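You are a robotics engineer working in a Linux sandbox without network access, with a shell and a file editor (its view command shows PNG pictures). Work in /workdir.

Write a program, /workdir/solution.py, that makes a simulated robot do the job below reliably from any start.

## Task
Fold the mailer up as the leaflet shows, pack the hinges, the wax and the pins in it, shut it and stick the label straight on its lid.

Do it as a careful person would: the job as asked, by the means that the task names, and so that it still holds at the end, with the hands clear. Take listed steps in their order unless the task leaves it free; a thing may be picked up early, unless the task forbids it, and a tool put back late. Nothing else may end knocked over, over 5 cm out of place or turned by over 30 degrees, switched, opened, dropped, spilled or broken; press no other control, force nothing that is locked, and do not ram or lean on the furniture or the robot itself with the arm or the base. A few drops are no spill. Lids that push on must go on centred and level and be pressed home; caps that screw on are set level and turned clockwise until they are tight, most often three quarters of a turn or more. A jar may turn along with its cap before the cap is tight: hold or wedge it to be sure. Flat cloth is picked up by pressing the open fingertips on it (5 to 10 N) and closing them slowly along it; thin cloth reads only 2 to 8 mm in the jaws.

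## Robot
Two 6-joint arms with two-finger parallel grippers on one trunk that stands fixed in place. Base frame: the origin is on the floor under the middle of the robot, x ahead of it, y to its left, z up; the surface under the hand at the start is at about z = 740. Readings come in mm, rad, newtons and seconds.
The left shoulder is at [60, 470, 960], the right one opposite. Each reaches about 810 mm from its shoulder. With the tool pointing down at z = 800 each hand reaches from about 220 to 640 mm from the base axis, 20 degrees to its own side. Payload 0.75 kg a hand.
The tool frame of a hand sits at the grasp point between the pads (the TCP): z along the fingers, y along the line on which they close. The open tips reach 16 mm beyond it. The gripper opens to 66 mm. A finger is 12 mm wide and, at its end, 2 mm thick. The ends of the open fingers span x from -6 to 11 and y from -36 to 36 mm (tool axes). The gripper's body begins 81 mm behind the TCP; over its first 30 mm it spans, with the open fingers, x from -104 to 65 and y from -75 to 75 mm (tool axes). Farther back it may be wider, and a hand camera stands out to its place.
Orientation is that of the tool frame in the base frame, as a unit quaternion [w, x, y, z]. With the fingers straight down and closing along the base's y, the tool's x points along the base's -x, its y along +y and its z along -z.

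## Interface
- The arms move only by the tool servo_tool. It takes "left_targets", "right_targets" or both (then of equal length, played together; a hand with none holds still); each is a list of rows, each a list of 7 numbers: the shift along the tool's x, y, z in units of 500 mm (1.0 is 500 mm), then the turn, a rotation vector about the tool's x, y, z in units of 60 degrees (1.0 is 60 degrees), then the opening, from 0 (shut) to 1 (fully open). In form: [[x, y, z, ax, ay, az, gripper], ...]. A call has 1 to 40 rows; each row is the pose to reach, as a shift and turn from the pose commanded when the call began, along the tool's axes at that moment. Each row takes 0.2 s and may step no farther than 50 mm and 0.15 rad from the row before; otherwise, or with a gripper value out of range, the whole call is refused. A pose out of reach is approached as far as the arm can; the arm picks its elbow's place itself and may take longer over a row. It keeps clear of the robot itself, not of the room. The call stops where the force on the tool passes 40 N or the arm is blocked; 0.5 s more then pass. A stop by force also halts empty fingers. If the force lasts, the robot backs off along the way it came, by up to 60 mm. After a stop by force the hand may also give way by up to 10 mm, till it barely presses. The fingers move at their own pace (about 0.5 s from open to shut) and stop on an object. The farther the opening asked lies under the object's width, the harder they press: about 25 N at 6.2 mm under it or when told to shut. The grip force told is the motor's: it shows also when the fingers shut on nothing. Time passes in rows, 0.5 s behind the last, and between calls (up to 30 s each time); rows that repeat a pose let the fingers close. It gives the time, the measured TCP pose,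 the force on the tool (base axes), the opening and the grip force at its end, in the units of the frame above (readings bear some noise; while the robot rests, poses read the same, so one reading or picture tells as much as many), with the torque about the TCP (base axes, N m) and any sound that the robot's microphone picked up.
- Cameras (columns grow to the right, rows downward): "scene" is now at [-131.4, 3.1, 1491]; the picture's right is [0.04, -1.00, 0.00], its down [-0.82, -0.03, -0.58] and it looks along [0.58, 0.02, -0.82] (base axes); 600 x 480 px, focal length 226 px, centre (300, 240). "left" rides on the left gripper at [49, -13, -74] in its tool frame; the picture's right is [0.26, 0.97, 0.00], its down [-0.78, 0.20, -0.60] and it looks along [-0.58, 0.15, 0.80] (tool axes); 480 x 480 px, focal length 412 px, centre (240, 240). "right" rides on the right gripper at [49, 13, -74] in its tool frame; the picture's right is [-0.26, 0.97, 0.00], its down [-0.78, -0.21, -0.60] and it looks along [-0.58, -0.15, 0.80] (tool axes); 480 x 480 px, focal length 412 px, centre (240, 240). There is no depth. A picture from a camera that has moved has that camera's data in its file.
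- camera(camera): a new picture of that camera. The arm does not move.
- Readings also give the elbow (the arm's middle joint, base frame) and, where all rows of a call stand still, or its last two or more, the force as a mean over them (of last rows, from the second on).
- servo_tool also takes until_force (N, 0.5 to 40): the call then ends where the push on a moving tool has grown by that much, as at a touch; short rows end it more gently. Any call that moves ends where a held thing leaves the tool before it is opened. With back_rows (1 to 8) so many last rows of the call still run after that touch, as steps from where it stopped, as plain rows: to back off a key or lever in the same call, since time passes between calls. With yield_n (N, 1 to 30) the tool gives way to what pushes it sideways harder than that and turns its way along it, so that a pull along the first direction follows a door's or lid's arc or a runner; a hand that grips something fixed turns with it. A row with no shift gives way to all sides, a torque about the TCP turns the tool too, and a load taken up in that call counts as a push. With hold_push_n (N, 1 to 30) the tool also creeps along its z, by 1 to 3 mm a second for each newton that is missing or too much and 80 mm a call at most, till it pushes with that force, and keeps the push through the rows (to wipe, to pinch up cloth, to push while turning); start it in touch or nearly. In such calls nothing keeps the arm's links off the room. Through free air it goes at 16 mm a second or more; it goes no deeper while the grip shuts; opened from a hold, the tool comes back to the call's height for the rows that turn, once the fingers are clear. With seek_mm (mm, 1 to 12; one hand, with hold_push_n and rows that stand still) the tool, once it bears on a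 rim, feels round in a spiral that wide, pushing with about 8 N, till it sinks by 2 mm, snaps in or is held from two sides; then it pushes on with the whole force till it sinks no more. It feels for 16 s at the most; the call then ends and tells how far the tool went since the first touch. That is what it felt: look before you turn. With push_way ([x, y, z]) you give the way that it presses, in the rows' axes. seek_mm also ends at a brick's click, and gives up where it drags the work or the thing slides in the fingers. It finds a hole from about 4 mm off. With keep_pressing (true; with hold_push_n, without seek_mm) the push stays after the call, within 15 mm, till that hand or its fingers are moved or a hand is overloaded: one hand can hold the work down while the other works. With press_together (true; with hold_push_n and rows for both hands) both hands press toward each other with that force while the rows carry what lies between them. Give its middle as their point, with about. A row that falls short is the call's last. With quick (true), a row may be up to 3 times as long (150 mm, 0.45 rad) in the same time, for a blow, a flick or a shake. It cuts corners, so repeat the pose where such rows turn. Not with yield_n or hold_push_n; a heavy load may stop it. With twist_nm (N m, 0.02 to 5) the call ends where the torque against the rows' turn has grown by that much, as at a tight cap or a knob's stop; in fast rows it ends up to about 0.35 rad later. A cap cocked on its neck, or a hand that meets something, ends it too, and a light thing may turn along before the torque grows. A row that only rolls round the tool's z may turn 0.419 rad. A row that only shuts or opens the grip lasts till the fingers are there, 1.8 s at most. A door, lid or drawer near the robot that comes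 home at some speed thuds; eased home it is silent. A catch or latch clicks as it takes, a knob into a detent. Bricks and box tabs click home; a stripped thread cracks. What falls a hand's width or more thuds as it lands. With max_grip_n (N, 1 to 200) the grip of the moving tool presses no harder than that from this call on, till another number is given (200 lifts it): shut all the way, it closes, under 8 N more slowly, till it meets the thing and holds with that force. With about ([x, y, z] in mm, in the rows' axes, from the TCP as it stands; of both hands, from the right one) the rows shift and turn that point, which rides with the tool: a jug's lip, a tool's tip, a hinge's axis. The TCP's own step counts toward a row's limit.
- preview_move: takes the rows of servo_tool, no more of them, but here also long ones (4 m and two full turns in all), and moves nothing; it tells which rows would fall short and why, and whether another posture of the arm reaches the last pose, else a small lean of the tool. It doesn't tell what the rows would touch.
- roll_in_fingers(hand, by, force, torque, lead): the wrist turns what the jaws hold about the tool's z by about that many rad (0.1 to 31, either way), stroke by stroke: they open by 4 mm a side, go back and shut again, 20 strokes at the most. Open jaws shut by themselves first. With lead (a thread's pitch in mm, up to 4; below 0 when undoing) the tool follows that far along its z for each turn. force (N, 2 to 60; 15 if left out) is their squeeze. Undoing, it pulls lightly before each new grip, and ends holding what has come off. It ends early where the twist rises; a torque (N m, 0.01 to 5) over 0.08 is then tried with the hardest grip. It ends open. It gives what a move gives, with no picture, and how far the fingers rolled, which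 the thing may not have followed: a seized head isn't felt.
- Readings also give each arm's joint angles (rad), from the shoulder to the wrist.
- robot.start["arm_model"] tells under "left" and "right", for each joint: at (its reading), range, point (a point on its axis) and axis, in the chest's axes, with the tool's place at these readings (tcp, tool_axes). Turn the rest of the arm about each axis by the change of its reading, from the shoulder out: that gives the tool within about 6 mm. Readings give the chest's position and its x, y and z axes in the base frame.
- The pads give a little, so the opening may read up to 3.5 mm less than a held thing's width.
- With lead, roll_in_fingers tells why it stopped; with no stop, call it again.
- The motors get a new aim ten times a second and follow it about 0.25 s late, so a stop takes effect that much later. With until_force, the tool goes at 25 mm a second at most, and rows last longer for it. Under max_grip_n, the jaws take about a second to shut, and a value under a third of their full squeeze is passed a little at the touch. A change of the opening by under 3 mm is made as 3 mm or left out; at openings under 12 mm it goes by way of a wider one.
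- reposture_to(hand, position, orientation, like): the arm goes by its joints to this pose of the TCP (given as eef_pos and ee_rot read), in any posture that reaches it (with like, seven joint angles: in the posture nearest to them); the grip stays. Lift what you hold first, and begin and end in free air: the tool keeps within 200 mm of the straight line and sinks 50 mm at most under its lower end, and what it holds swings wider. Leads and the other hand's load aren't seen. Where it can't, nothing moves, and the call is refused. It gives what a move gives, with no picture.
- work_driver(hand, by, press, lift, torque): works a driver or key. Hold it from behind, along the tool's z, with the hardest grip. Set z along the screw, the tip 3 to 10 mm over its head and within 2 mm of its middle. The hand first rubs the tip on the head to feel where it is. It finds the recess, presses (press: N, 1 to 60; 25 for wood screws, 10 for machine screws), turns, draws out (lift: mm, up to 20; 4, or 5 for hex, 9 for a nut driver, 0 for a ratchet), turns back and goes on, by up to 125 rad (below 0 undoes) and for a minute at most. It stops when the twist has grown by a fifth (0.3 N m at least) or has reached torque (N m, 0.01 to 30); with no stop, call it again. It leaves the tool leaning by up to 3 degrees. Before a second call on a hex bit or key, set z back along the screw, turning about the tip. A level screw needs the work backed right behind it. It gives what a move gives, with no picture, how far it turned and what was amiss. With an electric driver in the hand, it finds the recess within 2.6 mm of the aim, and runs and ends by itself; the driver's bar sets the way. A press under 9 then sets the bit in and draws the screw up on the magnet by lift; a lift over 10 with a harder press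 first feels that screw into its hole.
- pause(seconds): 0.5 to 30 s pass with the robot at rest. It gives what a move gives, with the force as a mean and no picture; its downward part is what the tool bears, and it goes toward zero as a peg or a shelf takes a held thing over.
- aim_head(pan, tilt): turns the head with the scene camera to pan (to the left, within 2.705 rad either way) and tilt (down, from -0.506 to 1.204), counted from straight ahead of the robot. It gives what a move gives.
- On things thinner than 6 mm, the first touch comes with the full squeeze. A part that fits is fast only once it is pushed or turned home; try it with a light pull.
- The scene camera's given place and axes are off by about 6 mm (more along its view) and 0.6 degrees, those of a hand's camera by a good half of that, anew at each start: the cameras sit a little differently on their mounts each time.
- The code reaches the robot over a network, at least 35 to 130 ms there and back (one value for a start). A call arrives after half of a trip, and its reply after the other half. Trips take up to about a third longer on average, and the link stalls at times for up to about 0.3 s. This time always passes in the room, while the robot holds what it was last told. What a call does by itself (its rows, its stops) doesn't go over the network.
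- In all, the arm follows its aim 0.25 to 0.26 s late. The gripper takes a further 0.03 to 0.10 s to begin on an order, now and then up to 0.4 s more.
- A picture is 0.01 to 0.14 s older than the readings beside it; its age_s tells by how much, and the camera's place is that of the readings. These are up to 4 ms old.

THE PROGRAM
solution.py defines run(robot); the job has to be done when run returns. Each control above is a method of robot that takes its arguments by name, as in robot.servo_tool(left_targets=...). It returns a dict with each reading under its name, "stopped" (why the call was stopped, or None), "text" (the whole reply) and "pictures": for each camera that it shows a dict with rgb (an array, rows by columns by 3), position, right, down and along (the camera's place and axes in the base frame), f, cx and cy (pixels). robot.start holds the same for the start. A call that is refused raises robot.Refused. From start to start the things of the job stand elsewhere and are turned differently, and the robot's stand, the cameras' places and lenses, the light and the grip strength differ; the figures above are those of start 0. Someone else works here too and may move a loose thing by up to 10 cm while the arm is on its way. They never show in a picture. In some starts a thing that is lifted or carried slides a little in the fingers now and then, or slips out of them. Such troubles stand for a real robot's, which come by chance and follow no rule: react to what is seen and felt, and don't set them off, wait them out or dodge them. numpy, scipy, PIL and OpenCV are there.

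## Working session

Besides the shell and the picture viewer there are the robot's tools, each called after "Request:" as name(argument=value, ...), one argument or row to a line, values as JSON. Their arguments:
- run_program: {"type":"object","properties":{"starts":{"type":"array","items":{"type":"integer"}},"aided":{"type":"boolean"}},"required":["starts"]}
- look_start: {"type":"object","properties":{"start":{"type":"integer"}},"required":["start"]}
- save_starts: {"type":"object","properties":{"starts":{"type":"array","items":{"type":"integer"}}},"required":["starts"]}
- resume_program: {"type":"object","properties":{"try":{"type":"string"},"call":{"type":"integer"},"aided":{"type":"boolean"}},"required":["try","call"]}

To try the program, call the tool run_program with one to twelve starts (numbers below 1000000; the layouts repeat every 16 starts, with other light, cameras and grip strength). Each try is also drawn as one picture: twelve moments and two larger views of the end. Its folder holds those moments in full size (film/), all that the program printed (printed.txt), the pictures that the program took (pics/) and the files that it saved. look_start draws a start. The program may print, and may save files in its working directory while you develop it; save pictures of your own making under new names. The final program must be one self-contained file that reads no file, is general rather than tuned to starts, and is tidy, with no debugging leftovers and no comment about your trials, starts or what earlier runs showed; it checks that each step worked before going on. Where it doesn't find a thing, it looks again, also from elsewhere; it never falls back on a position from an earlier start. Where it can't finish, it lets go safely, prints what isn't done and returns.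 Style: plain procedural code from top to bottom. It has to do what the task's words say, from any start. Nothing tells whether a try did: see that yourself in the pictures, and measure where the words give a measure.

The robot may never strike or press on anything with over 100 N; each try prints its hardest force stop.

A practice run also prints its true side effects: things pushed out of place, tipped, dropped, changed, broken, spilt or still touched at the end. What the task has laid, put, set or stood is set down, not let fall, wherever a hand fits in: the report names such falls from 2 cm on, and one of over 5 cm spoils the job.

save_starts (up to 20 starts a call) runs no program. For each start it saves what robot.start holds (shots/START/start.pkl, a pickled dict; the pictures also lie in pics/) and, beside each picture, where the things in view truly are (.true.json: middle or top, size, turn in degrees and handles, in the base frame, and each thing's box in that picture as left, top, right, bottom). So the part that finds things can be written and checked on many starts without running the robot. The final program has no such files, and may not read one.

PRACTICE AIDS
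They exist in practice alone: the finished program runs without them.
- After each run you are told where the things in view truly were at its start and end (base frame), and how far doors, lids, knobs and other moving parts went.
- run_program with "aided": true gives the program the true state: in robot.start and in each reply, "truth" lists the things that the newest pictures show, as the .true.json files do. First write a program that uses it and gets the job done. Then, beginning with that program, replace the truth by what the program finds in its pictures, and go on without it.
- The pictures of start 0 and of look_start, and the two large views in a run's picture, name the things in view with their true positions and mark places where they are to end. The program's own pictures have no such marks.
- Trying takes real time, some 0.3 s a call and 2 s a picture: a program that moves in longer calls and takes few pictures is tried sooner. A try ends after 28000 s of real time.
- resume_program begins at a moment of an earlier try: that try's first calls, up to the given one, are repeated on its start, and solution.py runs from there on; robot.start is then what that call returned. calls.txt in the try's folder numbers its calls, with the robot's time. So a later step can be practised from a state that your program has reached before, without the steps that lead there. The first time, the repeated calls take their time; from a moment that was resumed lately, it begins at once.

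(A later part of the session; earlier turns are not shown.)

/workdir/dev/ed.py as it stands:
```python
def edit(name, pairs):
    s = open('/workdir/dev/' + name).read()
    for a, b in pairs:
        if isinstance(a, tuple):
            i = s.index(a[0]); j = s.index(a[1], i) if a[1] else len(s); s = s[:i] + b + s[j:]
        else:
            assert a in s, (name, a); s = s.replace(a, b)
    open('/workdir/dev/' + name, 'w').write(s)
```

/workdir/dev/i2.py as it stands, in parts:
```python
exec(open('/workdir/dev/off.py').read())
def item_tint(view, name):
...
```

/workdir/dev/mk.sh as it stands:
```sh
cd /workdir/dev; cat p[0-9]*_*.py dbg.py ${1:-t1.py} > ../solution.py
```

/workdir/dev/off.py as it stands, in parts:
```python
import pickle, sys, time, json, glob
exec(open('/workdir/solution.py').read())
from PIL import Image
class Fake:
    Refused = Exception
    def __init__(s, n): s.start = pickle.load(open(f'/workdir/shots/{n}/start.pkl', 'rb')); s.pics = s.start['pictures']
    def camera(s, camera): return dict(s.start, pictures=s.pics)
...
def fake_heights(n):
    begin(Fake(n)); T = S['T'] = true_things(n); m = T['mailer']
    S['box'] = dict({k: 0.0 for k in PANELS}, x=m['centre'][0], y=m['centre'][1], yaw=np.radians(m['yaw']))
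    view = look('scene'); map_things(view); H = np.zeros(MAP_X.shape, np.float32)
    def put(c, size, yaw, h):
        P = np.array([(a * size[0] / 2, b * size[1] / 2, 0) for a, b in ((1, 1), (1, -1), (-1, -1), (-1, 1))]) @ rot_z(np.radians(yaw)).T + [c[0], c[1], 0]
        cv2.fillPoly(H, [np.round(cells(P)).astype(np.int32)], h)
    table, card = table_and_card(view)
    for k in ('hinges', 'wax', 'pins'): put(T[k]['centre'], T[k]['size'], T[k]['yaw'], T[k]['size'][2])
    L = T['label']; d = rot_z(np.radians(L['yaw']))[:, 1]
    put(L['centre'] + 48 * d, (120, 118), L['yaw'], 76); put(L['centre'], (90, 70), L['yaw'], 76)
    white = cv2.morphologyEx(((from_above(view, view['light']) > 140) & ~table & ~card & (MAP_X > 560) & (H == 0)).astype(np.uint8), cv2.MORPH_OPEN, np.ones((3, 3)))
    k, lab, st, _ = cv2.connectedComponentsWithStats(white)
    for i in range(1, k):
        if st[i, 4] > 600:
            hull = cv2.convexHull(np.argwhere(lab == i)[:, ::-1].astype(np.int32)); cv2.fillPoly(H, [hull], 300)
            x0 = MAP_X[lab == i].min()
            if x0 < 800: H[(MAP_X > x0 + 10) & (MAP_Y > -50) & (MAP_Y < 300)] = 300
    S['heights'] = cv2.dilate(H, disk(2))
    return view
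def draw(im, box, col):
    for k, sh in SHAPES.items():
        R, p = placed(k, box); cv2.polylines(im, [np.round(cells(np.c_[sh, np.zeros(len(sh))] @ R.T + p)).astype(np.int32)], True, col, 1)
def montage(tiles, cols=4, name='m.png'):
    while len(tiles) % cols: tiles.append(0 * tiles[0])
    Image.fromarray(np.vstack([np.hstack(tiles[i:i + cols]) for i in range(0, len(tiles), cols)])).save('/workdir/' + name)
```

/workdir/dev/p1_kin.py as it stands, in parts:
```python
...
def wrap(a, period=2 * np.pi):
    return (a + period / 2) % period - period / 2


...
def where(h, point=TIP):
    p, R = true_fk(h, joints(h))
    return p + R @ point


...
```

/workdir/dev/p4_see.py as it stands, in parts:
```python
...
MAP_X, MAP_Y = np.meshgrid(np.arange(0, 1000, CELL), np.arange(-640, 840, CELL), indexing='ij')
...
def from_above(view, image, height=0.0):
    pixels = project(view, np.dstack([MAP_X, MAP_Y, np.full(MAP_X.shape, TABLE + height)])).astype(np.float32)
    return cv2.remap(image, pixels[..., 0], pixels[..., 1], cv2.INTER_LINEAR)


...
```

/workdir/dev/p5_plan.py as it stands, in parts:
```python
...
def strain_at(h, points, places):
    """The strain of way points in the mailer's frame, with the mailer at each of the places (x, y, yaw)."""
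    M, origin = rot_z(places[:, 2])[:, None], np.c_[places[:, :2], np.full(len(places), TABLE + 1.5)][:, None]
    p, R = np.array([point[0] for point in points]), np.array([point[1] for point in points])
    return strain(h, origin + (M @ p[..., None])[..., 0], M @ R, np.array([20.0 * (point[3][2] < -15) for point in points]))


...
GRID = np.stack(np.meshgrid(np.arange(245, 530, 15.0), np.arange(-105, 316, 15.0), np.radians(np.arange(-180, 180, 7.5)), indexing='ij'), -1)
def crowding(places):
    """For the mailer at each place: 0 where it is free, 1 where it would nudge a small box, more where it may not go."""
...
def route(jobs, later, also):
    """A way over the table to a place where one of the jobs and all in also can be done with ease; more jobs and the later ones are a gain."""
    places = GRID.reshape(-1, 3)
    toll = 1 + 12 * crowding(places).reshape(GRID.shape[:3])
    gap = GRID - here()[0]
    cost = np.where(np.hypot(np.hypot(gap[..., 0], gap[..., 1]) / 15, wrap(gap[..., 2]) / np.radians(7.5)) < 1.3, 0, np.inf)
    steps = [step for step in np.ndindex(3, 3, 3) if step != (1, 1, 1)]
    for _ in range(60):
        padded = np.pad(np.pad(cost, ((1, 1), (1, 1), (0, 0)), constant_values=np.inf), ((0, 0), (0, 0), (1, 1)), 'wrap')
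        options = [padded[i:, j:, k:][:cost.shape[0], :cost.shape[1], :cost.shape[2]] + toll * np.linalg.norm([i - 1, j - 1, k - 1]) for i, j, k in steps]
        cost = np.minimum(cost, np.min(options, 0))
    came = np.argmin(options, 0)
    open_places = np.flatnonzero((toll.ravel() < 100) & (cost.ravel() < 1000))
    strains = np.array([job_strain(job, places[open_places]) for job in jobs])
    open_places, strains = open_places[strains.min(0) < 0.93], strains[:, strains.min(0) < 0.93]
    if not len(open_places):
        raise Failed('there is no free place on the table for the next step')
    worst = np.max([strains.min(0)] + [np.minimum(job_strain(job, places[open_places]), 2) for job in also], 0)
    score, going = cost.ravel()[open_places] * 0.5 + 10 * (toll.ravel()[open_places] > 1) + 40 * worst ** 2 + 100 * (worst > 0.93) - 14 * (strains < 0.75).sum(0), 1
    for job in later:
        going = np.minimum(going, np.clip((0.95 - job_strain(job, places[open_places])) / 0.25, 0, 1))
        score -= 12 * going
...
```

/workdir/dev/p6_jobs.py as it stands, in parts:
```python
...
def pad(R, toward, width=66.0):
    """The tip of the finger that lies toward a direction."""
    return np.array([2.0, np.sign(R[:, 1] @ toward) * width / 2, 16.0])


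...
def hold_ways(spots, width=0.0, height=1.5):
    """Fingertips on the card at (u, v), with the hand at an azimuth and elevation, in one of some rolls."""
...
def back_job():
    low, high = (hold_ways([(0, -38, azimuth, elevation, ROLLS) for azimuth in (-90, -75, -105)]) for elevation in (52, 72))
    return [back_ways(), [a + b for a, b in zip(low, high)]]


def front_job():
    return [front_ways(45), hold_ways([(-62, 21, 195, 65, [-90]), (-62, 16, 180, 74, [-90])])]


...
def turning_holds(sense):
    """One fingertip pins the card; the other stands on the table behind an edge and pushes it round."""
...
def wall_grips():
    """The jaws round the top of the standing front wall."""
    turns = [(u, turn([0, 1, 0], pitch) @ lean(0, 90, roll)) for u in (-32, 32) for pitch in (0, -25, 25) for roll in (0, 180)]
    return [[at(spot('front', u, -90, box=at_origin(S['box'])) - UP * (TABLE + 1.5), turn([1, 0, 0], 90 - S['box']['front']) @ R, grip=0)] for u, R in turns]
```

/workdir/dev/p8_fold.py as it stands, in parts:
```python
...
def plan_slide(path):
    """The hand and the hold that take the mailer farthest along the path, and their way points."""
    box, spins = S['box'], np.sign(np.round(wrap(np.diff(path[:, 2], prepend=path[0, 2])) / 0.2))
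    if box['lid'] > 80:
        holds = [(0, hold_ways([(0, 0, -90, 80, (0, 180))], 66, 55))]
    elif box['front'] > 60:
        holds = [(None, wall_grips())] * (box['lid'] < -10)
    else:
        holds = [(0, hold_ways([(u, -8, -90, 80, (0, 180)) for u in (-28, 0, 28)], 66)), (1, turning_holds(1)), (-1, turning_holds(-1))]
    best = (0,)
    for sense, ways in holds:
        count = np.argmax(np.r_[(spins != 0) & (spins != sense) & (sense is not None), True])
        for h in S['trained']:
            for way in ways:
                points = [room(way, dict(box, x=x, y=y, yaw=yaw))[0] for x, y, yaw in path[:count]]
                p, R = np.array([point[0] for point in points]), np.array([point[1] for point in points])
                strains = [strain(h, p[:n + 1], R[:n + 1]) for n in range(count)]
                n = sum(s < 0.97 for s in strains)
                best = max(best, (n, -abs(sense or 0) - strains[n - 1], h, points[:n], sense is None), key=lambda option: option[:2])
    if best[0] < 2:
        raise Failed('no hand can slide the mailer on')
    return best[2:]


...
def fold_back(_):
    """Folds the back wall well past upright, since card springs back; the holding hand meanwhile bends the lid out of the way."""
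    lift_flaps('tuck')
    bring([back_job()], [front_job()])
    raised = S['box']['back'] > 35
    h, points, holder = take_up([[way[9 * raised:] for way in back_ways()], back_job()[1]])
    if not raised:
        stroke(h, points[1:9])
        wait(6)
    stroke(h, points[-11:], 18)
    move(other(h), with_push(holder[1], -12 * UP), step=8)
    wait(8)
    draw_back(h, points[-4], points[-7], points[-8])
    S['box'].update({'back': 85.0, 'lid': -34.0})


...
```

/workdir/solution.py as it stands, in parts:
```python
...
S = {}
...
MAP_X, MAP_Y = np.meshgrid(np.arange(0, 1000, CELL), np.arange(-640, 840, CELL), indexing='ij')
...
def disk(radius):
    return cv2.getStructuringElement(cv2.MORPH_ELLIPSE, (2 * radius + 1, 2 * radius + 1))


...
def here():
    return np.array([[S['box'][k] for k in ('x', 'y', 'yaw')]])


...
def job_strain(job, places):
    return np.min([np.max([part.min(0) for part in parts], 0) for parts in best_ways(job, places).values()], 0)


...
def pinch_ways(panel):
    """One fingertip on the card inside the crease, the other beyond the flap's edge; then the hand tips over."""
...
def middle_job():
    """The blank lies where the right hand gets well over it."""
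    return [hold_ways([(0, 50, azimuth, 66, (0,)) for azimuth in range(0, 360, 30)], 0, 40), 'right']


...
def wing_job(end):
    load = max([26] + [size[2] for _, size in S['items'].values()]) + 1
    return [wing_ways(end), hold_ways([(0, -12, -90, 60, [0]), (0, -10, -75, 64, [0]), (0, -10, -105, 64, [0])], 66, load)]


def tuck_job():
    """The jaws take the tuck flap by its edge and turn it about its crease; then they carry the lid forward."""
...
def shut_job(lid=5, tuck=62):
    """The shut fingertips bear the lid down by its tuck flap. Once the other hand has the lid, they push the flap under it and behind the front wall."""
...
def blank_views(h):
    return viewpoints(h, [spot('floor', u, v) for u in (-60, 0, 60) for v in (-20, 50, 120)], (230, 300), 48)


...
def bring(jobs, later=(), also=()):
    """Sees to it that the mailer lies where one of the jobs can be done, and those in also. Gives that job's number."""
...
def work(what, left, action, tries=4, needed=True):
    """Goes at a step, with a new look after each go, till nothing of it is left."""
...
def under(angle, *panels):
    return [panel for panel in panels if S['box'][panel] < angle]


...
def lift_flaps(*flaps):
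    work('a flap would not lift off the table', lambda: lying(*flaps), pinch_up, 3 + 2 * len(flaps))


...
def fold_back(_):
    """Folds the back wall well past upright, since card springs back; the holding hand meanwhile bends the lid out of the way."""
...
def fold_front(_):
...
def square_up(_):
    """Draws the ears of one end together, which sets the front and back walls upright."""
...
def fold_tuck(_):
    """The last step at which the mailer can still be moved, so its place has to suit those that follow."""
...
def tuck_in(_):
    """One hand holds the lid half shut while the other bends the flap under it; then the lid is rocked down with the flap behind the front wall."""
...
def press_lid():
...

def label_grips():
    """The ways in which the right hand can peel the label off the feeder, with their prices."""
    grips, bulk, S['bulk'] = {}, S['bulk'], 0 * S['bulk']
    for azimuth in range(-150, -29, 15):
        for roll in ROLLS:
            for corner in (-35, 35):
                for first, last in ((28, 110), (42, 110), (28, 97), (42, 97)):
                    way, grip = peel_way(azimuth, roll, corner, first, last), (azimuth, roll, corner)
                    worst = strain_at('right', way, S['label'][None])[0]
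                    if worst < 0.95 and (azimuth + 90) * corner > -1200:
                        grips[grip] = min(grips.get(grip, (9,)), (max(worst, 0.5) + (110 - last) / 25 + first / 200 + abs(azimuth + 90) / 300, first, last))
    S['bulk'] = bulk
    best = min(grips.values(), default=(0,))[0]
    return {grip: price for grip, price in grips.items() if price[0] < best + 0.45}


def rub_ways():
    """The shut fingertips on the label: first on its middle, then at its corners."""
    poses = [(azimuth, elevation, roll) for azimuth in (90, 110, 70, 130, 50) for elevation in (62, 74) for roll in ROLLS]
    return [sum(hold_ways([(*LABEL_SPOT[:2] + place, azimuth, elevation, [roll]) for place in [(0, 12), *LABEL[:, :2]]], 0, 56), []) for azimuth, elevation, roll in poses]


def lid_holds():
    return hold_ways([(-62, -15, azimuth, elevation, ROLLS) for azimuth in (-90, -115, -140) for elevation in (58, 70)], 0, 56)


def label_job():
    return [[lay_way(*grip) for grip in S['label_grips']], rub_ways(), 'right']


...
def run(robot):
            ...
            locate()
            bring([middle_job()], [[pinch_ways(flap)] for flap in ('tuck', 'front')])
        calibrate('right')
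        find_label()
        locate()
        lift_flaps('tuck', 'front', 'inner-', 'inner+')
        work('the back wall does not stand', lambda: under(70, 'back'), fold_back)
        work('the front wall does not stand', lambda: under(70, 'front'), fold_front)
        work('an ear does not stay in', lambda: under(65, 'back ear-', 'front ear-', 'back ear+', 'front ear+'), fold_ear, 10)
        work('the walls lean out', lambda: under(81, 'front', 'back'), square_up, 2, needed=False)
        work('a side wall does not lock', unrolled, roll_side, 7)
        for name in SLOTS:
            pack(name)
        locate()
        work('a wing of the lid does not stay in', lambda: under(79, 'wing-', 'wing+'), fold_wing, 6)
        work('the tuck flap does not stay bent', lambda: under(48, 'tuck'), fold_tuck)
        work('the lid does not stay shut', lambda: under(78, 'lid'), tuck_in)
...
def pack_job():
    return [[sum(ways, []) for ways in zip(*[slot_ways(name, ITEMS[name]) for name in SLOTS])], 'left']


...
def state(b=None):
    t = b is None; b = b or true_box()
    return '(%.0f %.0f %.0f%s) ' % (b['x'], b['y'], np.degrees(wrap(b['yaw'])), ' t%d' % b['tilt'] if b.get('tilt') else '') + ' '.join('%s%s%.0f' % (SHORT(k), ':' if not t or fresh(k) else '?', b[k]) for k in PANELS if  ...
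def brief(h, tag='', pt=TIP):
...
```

```bash
cd /workdir/dev; cat > sim.py <<'E'
import sys, time, pickle, json, glob
src = ''.join(open(f).read() for f in sorted(glob.glob('/workdir/dev/p[0-9]*_*.py'), key=lambda f: f.split('/')[-1].replace('_', '0 ') ))
off = open('/workdir/dev/off.py').read().replace("exec(open('/workdir/solution.py').read())", '')
exec(src); exec(off)
np.set_printoptions(precision=0, suppress=True)
real_map, real_look = map_things, look
for n in map(int, sys.argv[1:] or range(16)):
    t0 = time.time(); map_things, look = real_map, real_look
    fake_heights(n); T = S['T']; H = S['heights']
    S['heights'] = H * ((H > 40) | (MAP_Y > 470)); S['bulk'] = np.maximum(S['heights'], cv2.dilate(S['heights'] * (S['heights'] > 40), disk(5)))
    out = []; S['trained'] = ['left']
    def nop(*a, **k): return True
    for f in 'park look map_things locate move travel settle wait press_on lift_off stroke firmly together find_item peel_label lay_label back_out'.split(): globals()[f] = nop
    S['reply'] = dict(S['reply'], left_gripper_force=9, right_gripper_force=9)
    def jaws(*a): S['clicks'] += 2; return 0
    if 'rc' not in globals(): rc, rp = choose, plan_slide
    def choose(job):
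        r = rc(job); out.append('%s%s%.0f' % (sys._getframe(1 + (sys._getframe(1).f_code.co_name == 'take_up')).f_code.co_name.replace('fold_', '')[:3], r[0][0].upper(), 10 * job_strain(job, here())[0])); return r
    def plan_slide(path):
        r = rp(path); out.append('%s%s(%.0f,%.0f,%.0f)' % (r[0][0], '>' if len(r[1]) == len(path) else '~', *(path[len(r[1]) - 1] * [1, 1, 57.3]))); return r
    try:
        nv = len(blank_views('right')[0]); out.append('v%d/%d' % (len(blank_views('left')[0]), nv))
        if nv < 100: bring([middle_job()], [[pinch_ways(flap)] for flap in ('tuck', 'front')]); out.append('v%d' % len(blank_views('right')[0]))
        S['trained'].append('right'); S['label'] = np.r_[T['label']['centre'][:2], np.radians(T['label']['yaw'])]; S['label_grips'] = label_grips()
        lift_flaps('tuck', 'front', 'inner-', 'inner+')
        fold_back(0); fold_front(0)
        work('ear', lambda: under(65, 'back ear-', 'front ear-', 'back ear+', 'front ear+'), fold_ear, 10)
        square_up(0); work('roll', unrolled, roll_side, 7)
        bring([pack_job()], [wing_job('-'), wing_job('+'), tuck_job(), shut_job(), label_job()]); out.append('pack')
        work('wing', lambda: under(79, 'wing-', 'wing+'), fold_wing, 6)
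        fold_tuck(0); tuck_in(0); press_lid(); out.append('lab%.0f' % (10 * job_strain(label_job(), here())[0])); choose([rub_ways(), lid_holds()])
    except Failed as e: out.append('FAILED %s' % e)
    print(n, '%.0fs' % (time.time() - t0), sum('(' in o for o in out), ' '.join(out), flush=True)
E
(OMP_NUM_THREADS=1 python sim.py 0 1 2 3 4 5 6 7 > /tmp/a.txt 2>&1 & OMP_NUM_THREADS=1 python sim.py 8 9 10 11 12 13 14 15 > /tmp/b.txt 2>&1; wait); cat /tmp/a.txt /tmp/b.txt
```

```text
0 56s 11 v938/287 pinL9 l>(425,-30,38) pinR3 pinL4 l~(425,15,68) l>(440,105,150) pinL5 bacR7 l~(455,75,-105) l>(455,75,-75) froR4 l>(410,60,-90) earL7 earL7 r~(395,30,15) r>(380,15,83) earL3 earL5 squL0 rolR7 rolL9 l>(395,150,150) pack winR8 winR8 l~(365,15,-75) r>(365,15,-45) tucL4 tucR9 preR1 lab7 <moL5
1 48s 11 v1085/59 l~(335,105,-120) l~(365,75,-173) v541 pinL5 pinR9 l~(305,45,-105) l>(290,45,-90) pinR6 pinL7 l>(365,75,-8) bacL5 froR6 l>(410,60,-90) earL7 earL7 r~(395,30,15) r>(380,15,83) earL3 earL5 squL0 rolR7 rolL9 l>(395,150,150) pack winR8 winR8 l~(380,15,75) r>(380,0,53) tucR4 tucR4 preR1 lab5 <moL5
2 22s 2 v824/73 l~(395,60,-158) v468 pinL8 r~(395,60,-180) pinR8 FAILED a flap would not lift off the table
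3 17s 4 v884/124 pinL8 l>(455,-15,30) pinL3 pinR6 l>(365,-45,-8) pinR5 l>(380,15,0) bacL2 r~(380,15,-15) FAILED no hand can slide the mailer on
4 20s 7 v605/378 l>(440,0,30) pinL4 pinR7 l~(380,60,-45) r~(365,45,-98) l>(350,30,-113) pinR3 pinL6 l~(365,30,-38) l>(365,30,0) bacL2 r~(365,30,-15) FAILED no hand can slide the mailer on
5 15s 5 v668/123 pinL5 l>(410,60,135) pinR3 pinL5 l~(410,15,68) l>(410,-15,60) pinR3 l>(380,0,0) bacL1 r~(395,0,-15) FAILED no hand can slide the mailer on
6 7s 3 v941/102 pinL6 l>(275,60,-90) pinR6 pinL7 l~(365,15,-8) l>(380,15,23) pinL5 bacL6 FAILED no hand can slide the mailer on
7 15s 4 v517/435 pinR4 pinL7 l~(395,15,-30) l>(440,-15,30) pinL4 pinR5 bacL6 r~(440,-15,8) r~(440,-15,-8) FAILED no hand can slide the mailer on
8 1s 0 v714/0 FAILED there is no free place on the table for the next step
9 8s 4 v895/95 l~(395,30,53) v403 pinR6 l>(350,-30,23) pinL5 l~(410,75,68) r~(410,90,90) FAILED a flap would not lift off the table
10 1s 0 v781/9 FAILED there is no free place on the table for the next step
11 41s 12 v1073/3 l~(365,135,0) l>(350,0,30) v530 pinL6 l~(365,90,-30) r~(365,90,-98) l>(380,105,-150) pinL3 l~(395,120,-165) l>(485,90,128) pinL3 l~(410,15,8) l>(410,15,-45) pinL3 l~(380,30,0) l>(380,30,15) bacL4 froR5 r~(320,75,-83) earL9 FAILED ear
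12 13s 7 v1098/53 l~(335,135,-128) l>(365,90,-180) v503 pinL7 pinR7 l~(365,75,165) l>(425,30,143) pinL3 l~(410,15,68) l>(410,-15,60) pinR3 l>(365,15,8) bacL2 FAILED no hand can slide the mailer on
13 17s 8 v929/144 r~(335,60,-90) l>(365,30,-120) pinR4 pinL7 l~(380,45,-38) l~(395,30,8) l>(425,30,23) pinL5 l>(425,-15,38) pinR4 l>(365,30,0) bacL2 r~(365,30,-15) FAILED no hand can slide the mailer on
14 8s 3 v1074/124 pinL8 pinL9 l>(395,150,-128) pinL3 l>(335,15,-75) pinL5 l~(365,30,-8) bacL4 FAILED no hand can slide the mailer on
15 10s 9 v941/61 l~(365,15,-15) l~(365,-30,0) v549 pinL8 l~(305,45,-68) l>(275,60,-90) pinR6 pinL7 l~(305,60,-113) l>(320,45,-128) pinL3 l~(320,45,-60) l>(365,30,0) bacL2 r~(365,30,-30) FAILED no hand can slide the mailer on
```

```bash
cd /workdir/dev; sed -i 's/    Refused = Exception/    Refused = KeyboardInterrupt/' off.py; cat > v8.py <<'E'
exec(open('/workdir/dev/off.py').read())
tiles = []
for n in (2, 8, 10, 11, 4, 6, 9, 13):
    view = fake_heights(n); im = from_above(view, view['rgb']).astype(np.uint8).copy()
    im[S['table'] == 0] //= 3; im[S['heights'] > 0, 0] = 255; draw(im, S['box'], (255, 255, 0))
    tiles.append(im[::-1, ::-1])
montage(tiles, 4)
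E
python v8.py
```

```text
(no output)
```

View /workdir/m.png

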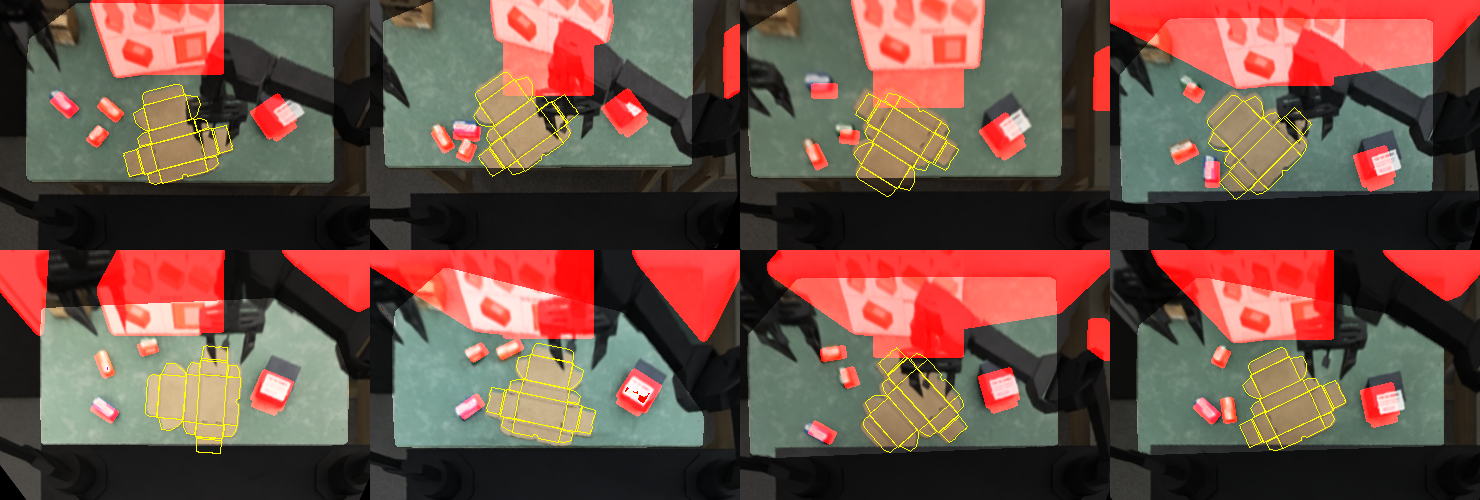

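```bash
cd /workdir/dev; python - <<'E'
from ed import edit
edit('off.py', [("(MAP_X > 560) & (H == 0)", "(MAP_X > 560) & (H == 0) & (np.abs(MAP_Y - 100) < 420)")])
edit('p5_plan.py', [
(('    places = GRID.reshape(-1, 3)', "    strains = np.array([job_strain"), '''    places, shape = GRID.reshape(-1, 3), GRID.shape[:3]
    toll = 1 + 12 * crowding(places).reshape(shape)
    grips = {sense: np.zeros(shape) for sense in (-1, 0, 1)}
    for sense, ways in slide_holds():
        count = sum(np.clip((0.9 - strain_at(h, way, GRID[toll < 100])) / 0.3, 0, 1) for h in S['trained'] for way in ways)
        for spin in grips:
            grips[spin][toll < 100] += count * (spin == 0 or sense in (spin, None))
    gap = GRID - here()[0]
    cost = np.where(np.hypot(np.hypot(gap[..., 0], gap[..., 1]) / 15, wrap(gap[..., 2]) / np.radians(7.5)) < 1.1, 0, np.inf)
    steps = [step for step in np.ndindex(3, 3, 3) if step != (1, 1, 1)]
    prices = [(toll + 0.6 / (grips[1 - k] + 0.01)) * np.linalg.norm([i - 1, j - 1, k - 1]) for i, j, k in steps]
    for _ in range(70):
        padded = np.pad(np.pad(cost, ((1, 1), (1, 1), (0, 0)), constant_values=np.inf), ((0, 0), (0, 0), (1, 1)), 'wrap')
        options = [padded[i:, j:, k:][:shape[0], :shape[1], :shape[2]] + price for (i, j, k), price in zip(steps, prices)]
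        cost = np.minimum(cost, np.min(options, 0))
    came = np.argmin(options, 0)
    open_places = np.flatnonzero((toll.ravel() < 100) & (cost.ravel() < 2500))
''')])
edit('p8_fold.py', [
(("    if box['lid'] > 80:", "    best = (0,)"), ""),
("    for sense, ways in holds:", "    for sense, ways in slide_holds():"),
("bring([back_job()], [front_job()])", "bring([back_job()], also=[front_job()])")])
open('p6_jobs.py', 'a').write('''

def slide_holds():
    """The holds by which the mailer can be moved as it now is, each with the sense in which it can be turned by them (None: both)."""
    if S['box']['lid'] > 80:
        return [(0, hold_ways([(0, 0, -90, 80, (0, 180))], 66, 55))]
    if S['box']['front'] > 60:
        return [(None, wall_grips())] * (S['box']['lid'] < -10)
    return [(0, hold_ways([(u, -8, -90, 80, (0, 180)) for u in (-28, 0, 28)], 66)), (1, turning_holds(1)), (-1, turning_holds(-1))]
''')
E
sh mk.sh; (OMP_NUM_THREADS=1 python sim.py 0 1 2 3 4 5 6 7 > /tmp/a.txt 2>&1 & OMP_NUM_THREADS=1 python sim.py 8 9 10 11 12 13 14 15 > /tmp/b.txt 2>&1; wait); cat /tmp/a.txt /tmp/b.txt
```

```text
0 54s 10 v938/287 pinL9 l>(455,-15,30) pinL3 pinR6 r~(440,105,120) pinL5 l~(410,105,15) l>(365,90,-8) bacL7 froR6 l>(410,60,-90) earL7 earL7 r~(395,30,15) r>(380,15,83) earL3 earL5 squL0 rolR7 rolL9 l>(395,150,150) pack winR8 winR8 l~(365,15,-75) r>(365,15,-45) tucL4 tucR9 preR1 lab7 <moL5
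1 54s 11 v1086/59 l>(365,-75,0) v714 pinR7 pinL7 l>(425,-30,38) pinR3 l~(425,15,68) l>(425,30,120) pinL3 l>(365,90,-15) bacL6 froR6 l>(410,60,-90) earL7 earL7 r~(395,15,23) r>(380,15,83) earL3 earL5 squL0 rolR7 rolL9 l>(395,150,150) pack winR8 winR8 l~(380,30,75) r>(380,0,53) tucR4 tucR4 preR1 lab5 <moL5
2 55s 12 v824/73 l>(380,-75,0) v681 pinR7 pinL8 l>(425,-30,38) pinR3 r~(440,30,75) l>(440,75,150) pinL4 l~(440,75,53) l>(380,60,-8) bacL5 froR5 l>(410,45,-90) earL5 earL5 r~(395,15,23) r>(380,15,83) earL3 earL5 squL0 rolR7 rolL9 l>(395,150,150) pack winR8 winR8 l~(380,30,75) r>(380,0,53) tucR4 tucR4 preR1 lab5 <moL5
3 69s 11 v884/124 pinL8 l>(455,-15,30) pinL3 pinR6 l>(365,-45,-8) pinR5 l>(365,105,-15) bacL7 froR6 l>(350,60,-105) earL3 earL2 l~(380,30,-30) r>(395,15,75) earL2 earL7 squL0 l>(410,210,90) rolR5 l>(365,-30,90) rolL4 l>(395,150,150) pack winR8 winR8 l~(380,30,68) r>(380,15,45) tucR5 tucR6 preR3 lab5 <moL5
4 71s 14 v605/378 l>(440,0,30) pinL4 pinR7 l~(365,60,-53) r~(365,45,-98) l>(350,30,-113) pinR3 pinL6 l~(365,105,-38) l>(365,120,-23) bacL8 froR8 l>(350,60,-105) earL3 earL2 l~(395,60,128) l>(380,60,83) earL6 earL6 squL0 l>(395,225,90) rolR6 l>(350,-15,90) rolL4 l>(395,150,150) pack winR8 winR8 l~(380,30,68) r>(380,15,45) tucR5 tucR6 preR3 lab5 <moL5
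5 53s 11 v668/123 pinL5 l>(455,45,143) pinL3 pinR6 l>(410,-15,60) pinR3 l>(380,90,0) bacL7 froR5 l>(365,45,-105) earL3 earL3 r~(395,15,23) r>(395,15,75) earL2 earL7 squL0 l>(425,195,90) rolR5 l>(365,-30,90) rolL4 l>(395,150,150) pack winR8 winR8 l~(395,30,75) r>(395,0,45) tucR5 tucR5 preR2 lab4 <moL4
6 55s 12 v942/102 pinL6 l>(275,60,-90) pinR6 pinL7 l~(380,15,0) r>(380,15,23) pinL5 l>(365,120,-30) bacL8 froR9 l>(350,60,-105) earL3 earL2 l~(395,75,120) l>(380,75,83) earL7 earL7 squL0 l>(380,240,90) rolR6 l>(350,0,83) rolL5 l>(395,150,150) pack winR8 winR8 l~(365,45,53) r>(365,30,45) tucR6 tucR6 preR3 lab3 <moL3
7 90s 15 v517/435 pinR4 pinL7 l~(440,-15,-8) r>(440,-15,30) pinL4 pinR5 l>(365,60,-8) bacL4 froR4 l>(350,60,-105) earL3 earL2 l~(380,30,-30) r>(395,15,75) earL2 earL7 squL0 l>(455,165,90) rolR4 l>(380,-45,90) rolL4 l~(395,105,128) pack l~(380,0,75) r>(380,-45,53) winL4 r~(380,30,98) l>(380,60,128) winR4 l~(380,0,68) r>(380,0,53) tucR4 tucR4 preR1 lab5 <moL5
8 34s 14 v856/0 l~(455,30,8) l>(455,-15,30) v347 pinL3 l~(500,60,-8) l>(500,105,-30) pinL3 l>(455,165,-105) pinL3 l~(470,165,-150) l~(470,165,-173) r>(515,150,158) pinL4 l~(470,120,-113) l>(455,60,-30) l>(455,60,-30) l>(455,60,-30) l>(455,60,-30) l>(455,60,-30) bacL8 FAILED no hand can slide the mailer on
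9 60s 15 v967/95 l>(365,0,30) v502 pinL6 l~(335,60,-38) l>(275,60,-90) pinR6 pinL7 l~(320,90,-105) l>(380,105,-120) pinL3 l~(350,135,-45) l>(350,135,-30) bacL9 froR9 l>(350,60,-105) earL3 earL2 l~(395,90,120) l>(380,75,83) earL7 earL7 squL0 l>(380,240,90) rolR6 l>(350,15,83) rolL7 l>(395,150,150) pack winR8 winR8 l~(365,15,-75) r>(365,15,-38) tucL5 tucR8 preR0 lab5 <moL5
10 56s 15 v978/9 l>(410,-15,38) v487 pinL4 l~(440,45,-8) l>(440,45,-38) pinL3 l~(410,105,-90) l>(410,120,-113) pinL3 l>(515,120,143) pinL4 l~(410,90,-23) l>(410,90,-38) bacL9 froR8 l>(380,45,-105) earL4 earL3 l>(380,45,83) earL4 earL4 squL0 l>(395,225,90) rolR6 l>(365,-15,83) rolL5 l>(410,135,150) pack winR8 winR8 l~(410,15,-75) r>(410,15,-38) tucL5 tucR11 preR1 lab8 <moL8
11 73s 19 v1073/3 l~(380,135,0) l>(350,0,30) v530 pinL6 l~(365,75,-30) r~(380,105,-105) pinL6 l>(410,15,-45) pinL3 l~(440,45,23) l~(485,90,98) l>(485,90,128) pinL3 l>(425,15,15) bacL5 froR4 r~(365,75,-53) l>(335,60,-113) earL3 earL2 l~(395,30,-180) l~(410,30,105) l>(425,15,98) earL7 earL8 squL0 l>(440,90,105) rolR4 l>(350,15,90) rolL7 l>(395,150,150) pack winR8 winR8 l~(365,30,-75) r>(365,30,-30) tucL6 tucR9 preR1 lab7 <moL5
12 53s 12 v1098/53 l~(365,105,-173) v418 pinL5 pinR9 l~(320,75,-105) l>(290,45,-90) pinR6 pinL7 l>(365,90,-15) bacL6 froR6 l>(350,60,-105) earL3 earL2 l~(395,60,128) l>(380,30,83) earL3 earL4 squL0 rolR6 r>(380,-45,90) rolL4 l~(395,105,128) pack l>(365,15,-45) winL4 l>(365,30,-135) winR6 l>(365,15,-45) tucL4 tucR9 preR1 lab7 <moL5
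13 61s 14 v929/144 r~(365,45,-105) l>(365,30,-120) pinR4 pinL7 l~(410,45,-23) r>(425,30,23) pinL5 l>(425,-15,38) pinR4 l>(425,30,23) bacL7 froR7 r~(365,45,-75) l>(365,45,-105) earL3 earL3 l>(380,45,83) earL4 earL4 squL0 l>(395,225,90) rolR6 l>(350,-15,90) rolL4 l>(395,150,150) pack winR8 winR8 l~(350,30,-75) r>(350,30,-30) tucL6 tucR8 preR1 lab4 <moL4
14 59s 12 v1074/124 pinL8 pinL9 l>(395,150,-128) pinL3 l>(335,15,-75) pinL5 l>(365,120,-30) bacL8 froR9 l~(395,60,8) r>(365,-45,83) earL4 earL6 r~(380,-15,90) l~(395,90,143) l>(365,30,-105) earL3 earL3 squL0 rolL7 l~(380,-30,98) rolL6 l>(395,150,150) pack winR8 winR8 l~(365,45,53) r>(365,30,45) tucR6 tucR6 preR3 lab3 <moL3
15 40s 16 v943/61 l~(365,15,-15) l~(365,-30,0) v549 pinL8 l~(305,60,-68) l>(275,60,-90) pinR6 pinL7 r~(320,60,-113) l>(335,60,-128) pinL3 l~(365,105,-38) l>(365,105,-8) bacL7 froR7 l>(350,75,-105) earL4 earL4 l~(380,-45,165) l>(380,45,90) earL5 earL6 squL0 l>(410,210,90) rolR5 l>(350,-15,90) rolL4 l>(395,150,150) pack winR8 winR8 l~(380,30,75) r>(380,0,53) tucR4 tucR4 preR1 lab5 <moL5
```

```bash
cd /workdir; ls; ls dev; wc -l dev/p*.py dev/dbg.py dev/sim.py; ls runs | tail -5
```

```text
all_scene.png
dev
dev_bak1
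m.png
m2.png
pics
runs
shots
solution.py
start0
base0.py
c1.py
c2.py
c3.pkl
c3.py
c4.py
c5.py
c6.py
c7.py
c8.py
c9.py
cal1.py
cals.pkl
clr.py
crop.py
dbg.py
ed.py
err0.py
err1.py
err2.py
fit0.py
fits.pkl
geo.py
hd.sh
i1.py
i2.py
kin.py
mk.sh
mont.py
off.py
old_p3.txt
p1_kin.py
p2_move.py
p3_model.py
p4_see.py
p5_plan.py
p6_jobs.py
p7_look.py
p8_fold.py
p91_label.py
p99_run.py
p9_pack.py
sim.py
stiff.py
t0.py
t1.py
top.py
v1.py
v2.py
v3.py
v4.py
v5.py
v6.py
v7.py
v8.py
why.py
  138 dev/p1_kin.py
  174 dev/p2_move.py
   75 dev/p3_model.py
  268 dev/p4_see.py
  116 dev/p5_plan.py
  243 dev/p6_jobs.py
  113 dev/p7_look.py
  339 dev/p8_fold.py
  218 dev/p91_label.py
   33 dev/p99_run.py
  132 dev/p9_pack.py
  110 dev/dbg.py
   33 dev/sim.py
 1992 total
097_start7
098_start0
098_start11
098_start2
098_start8
```

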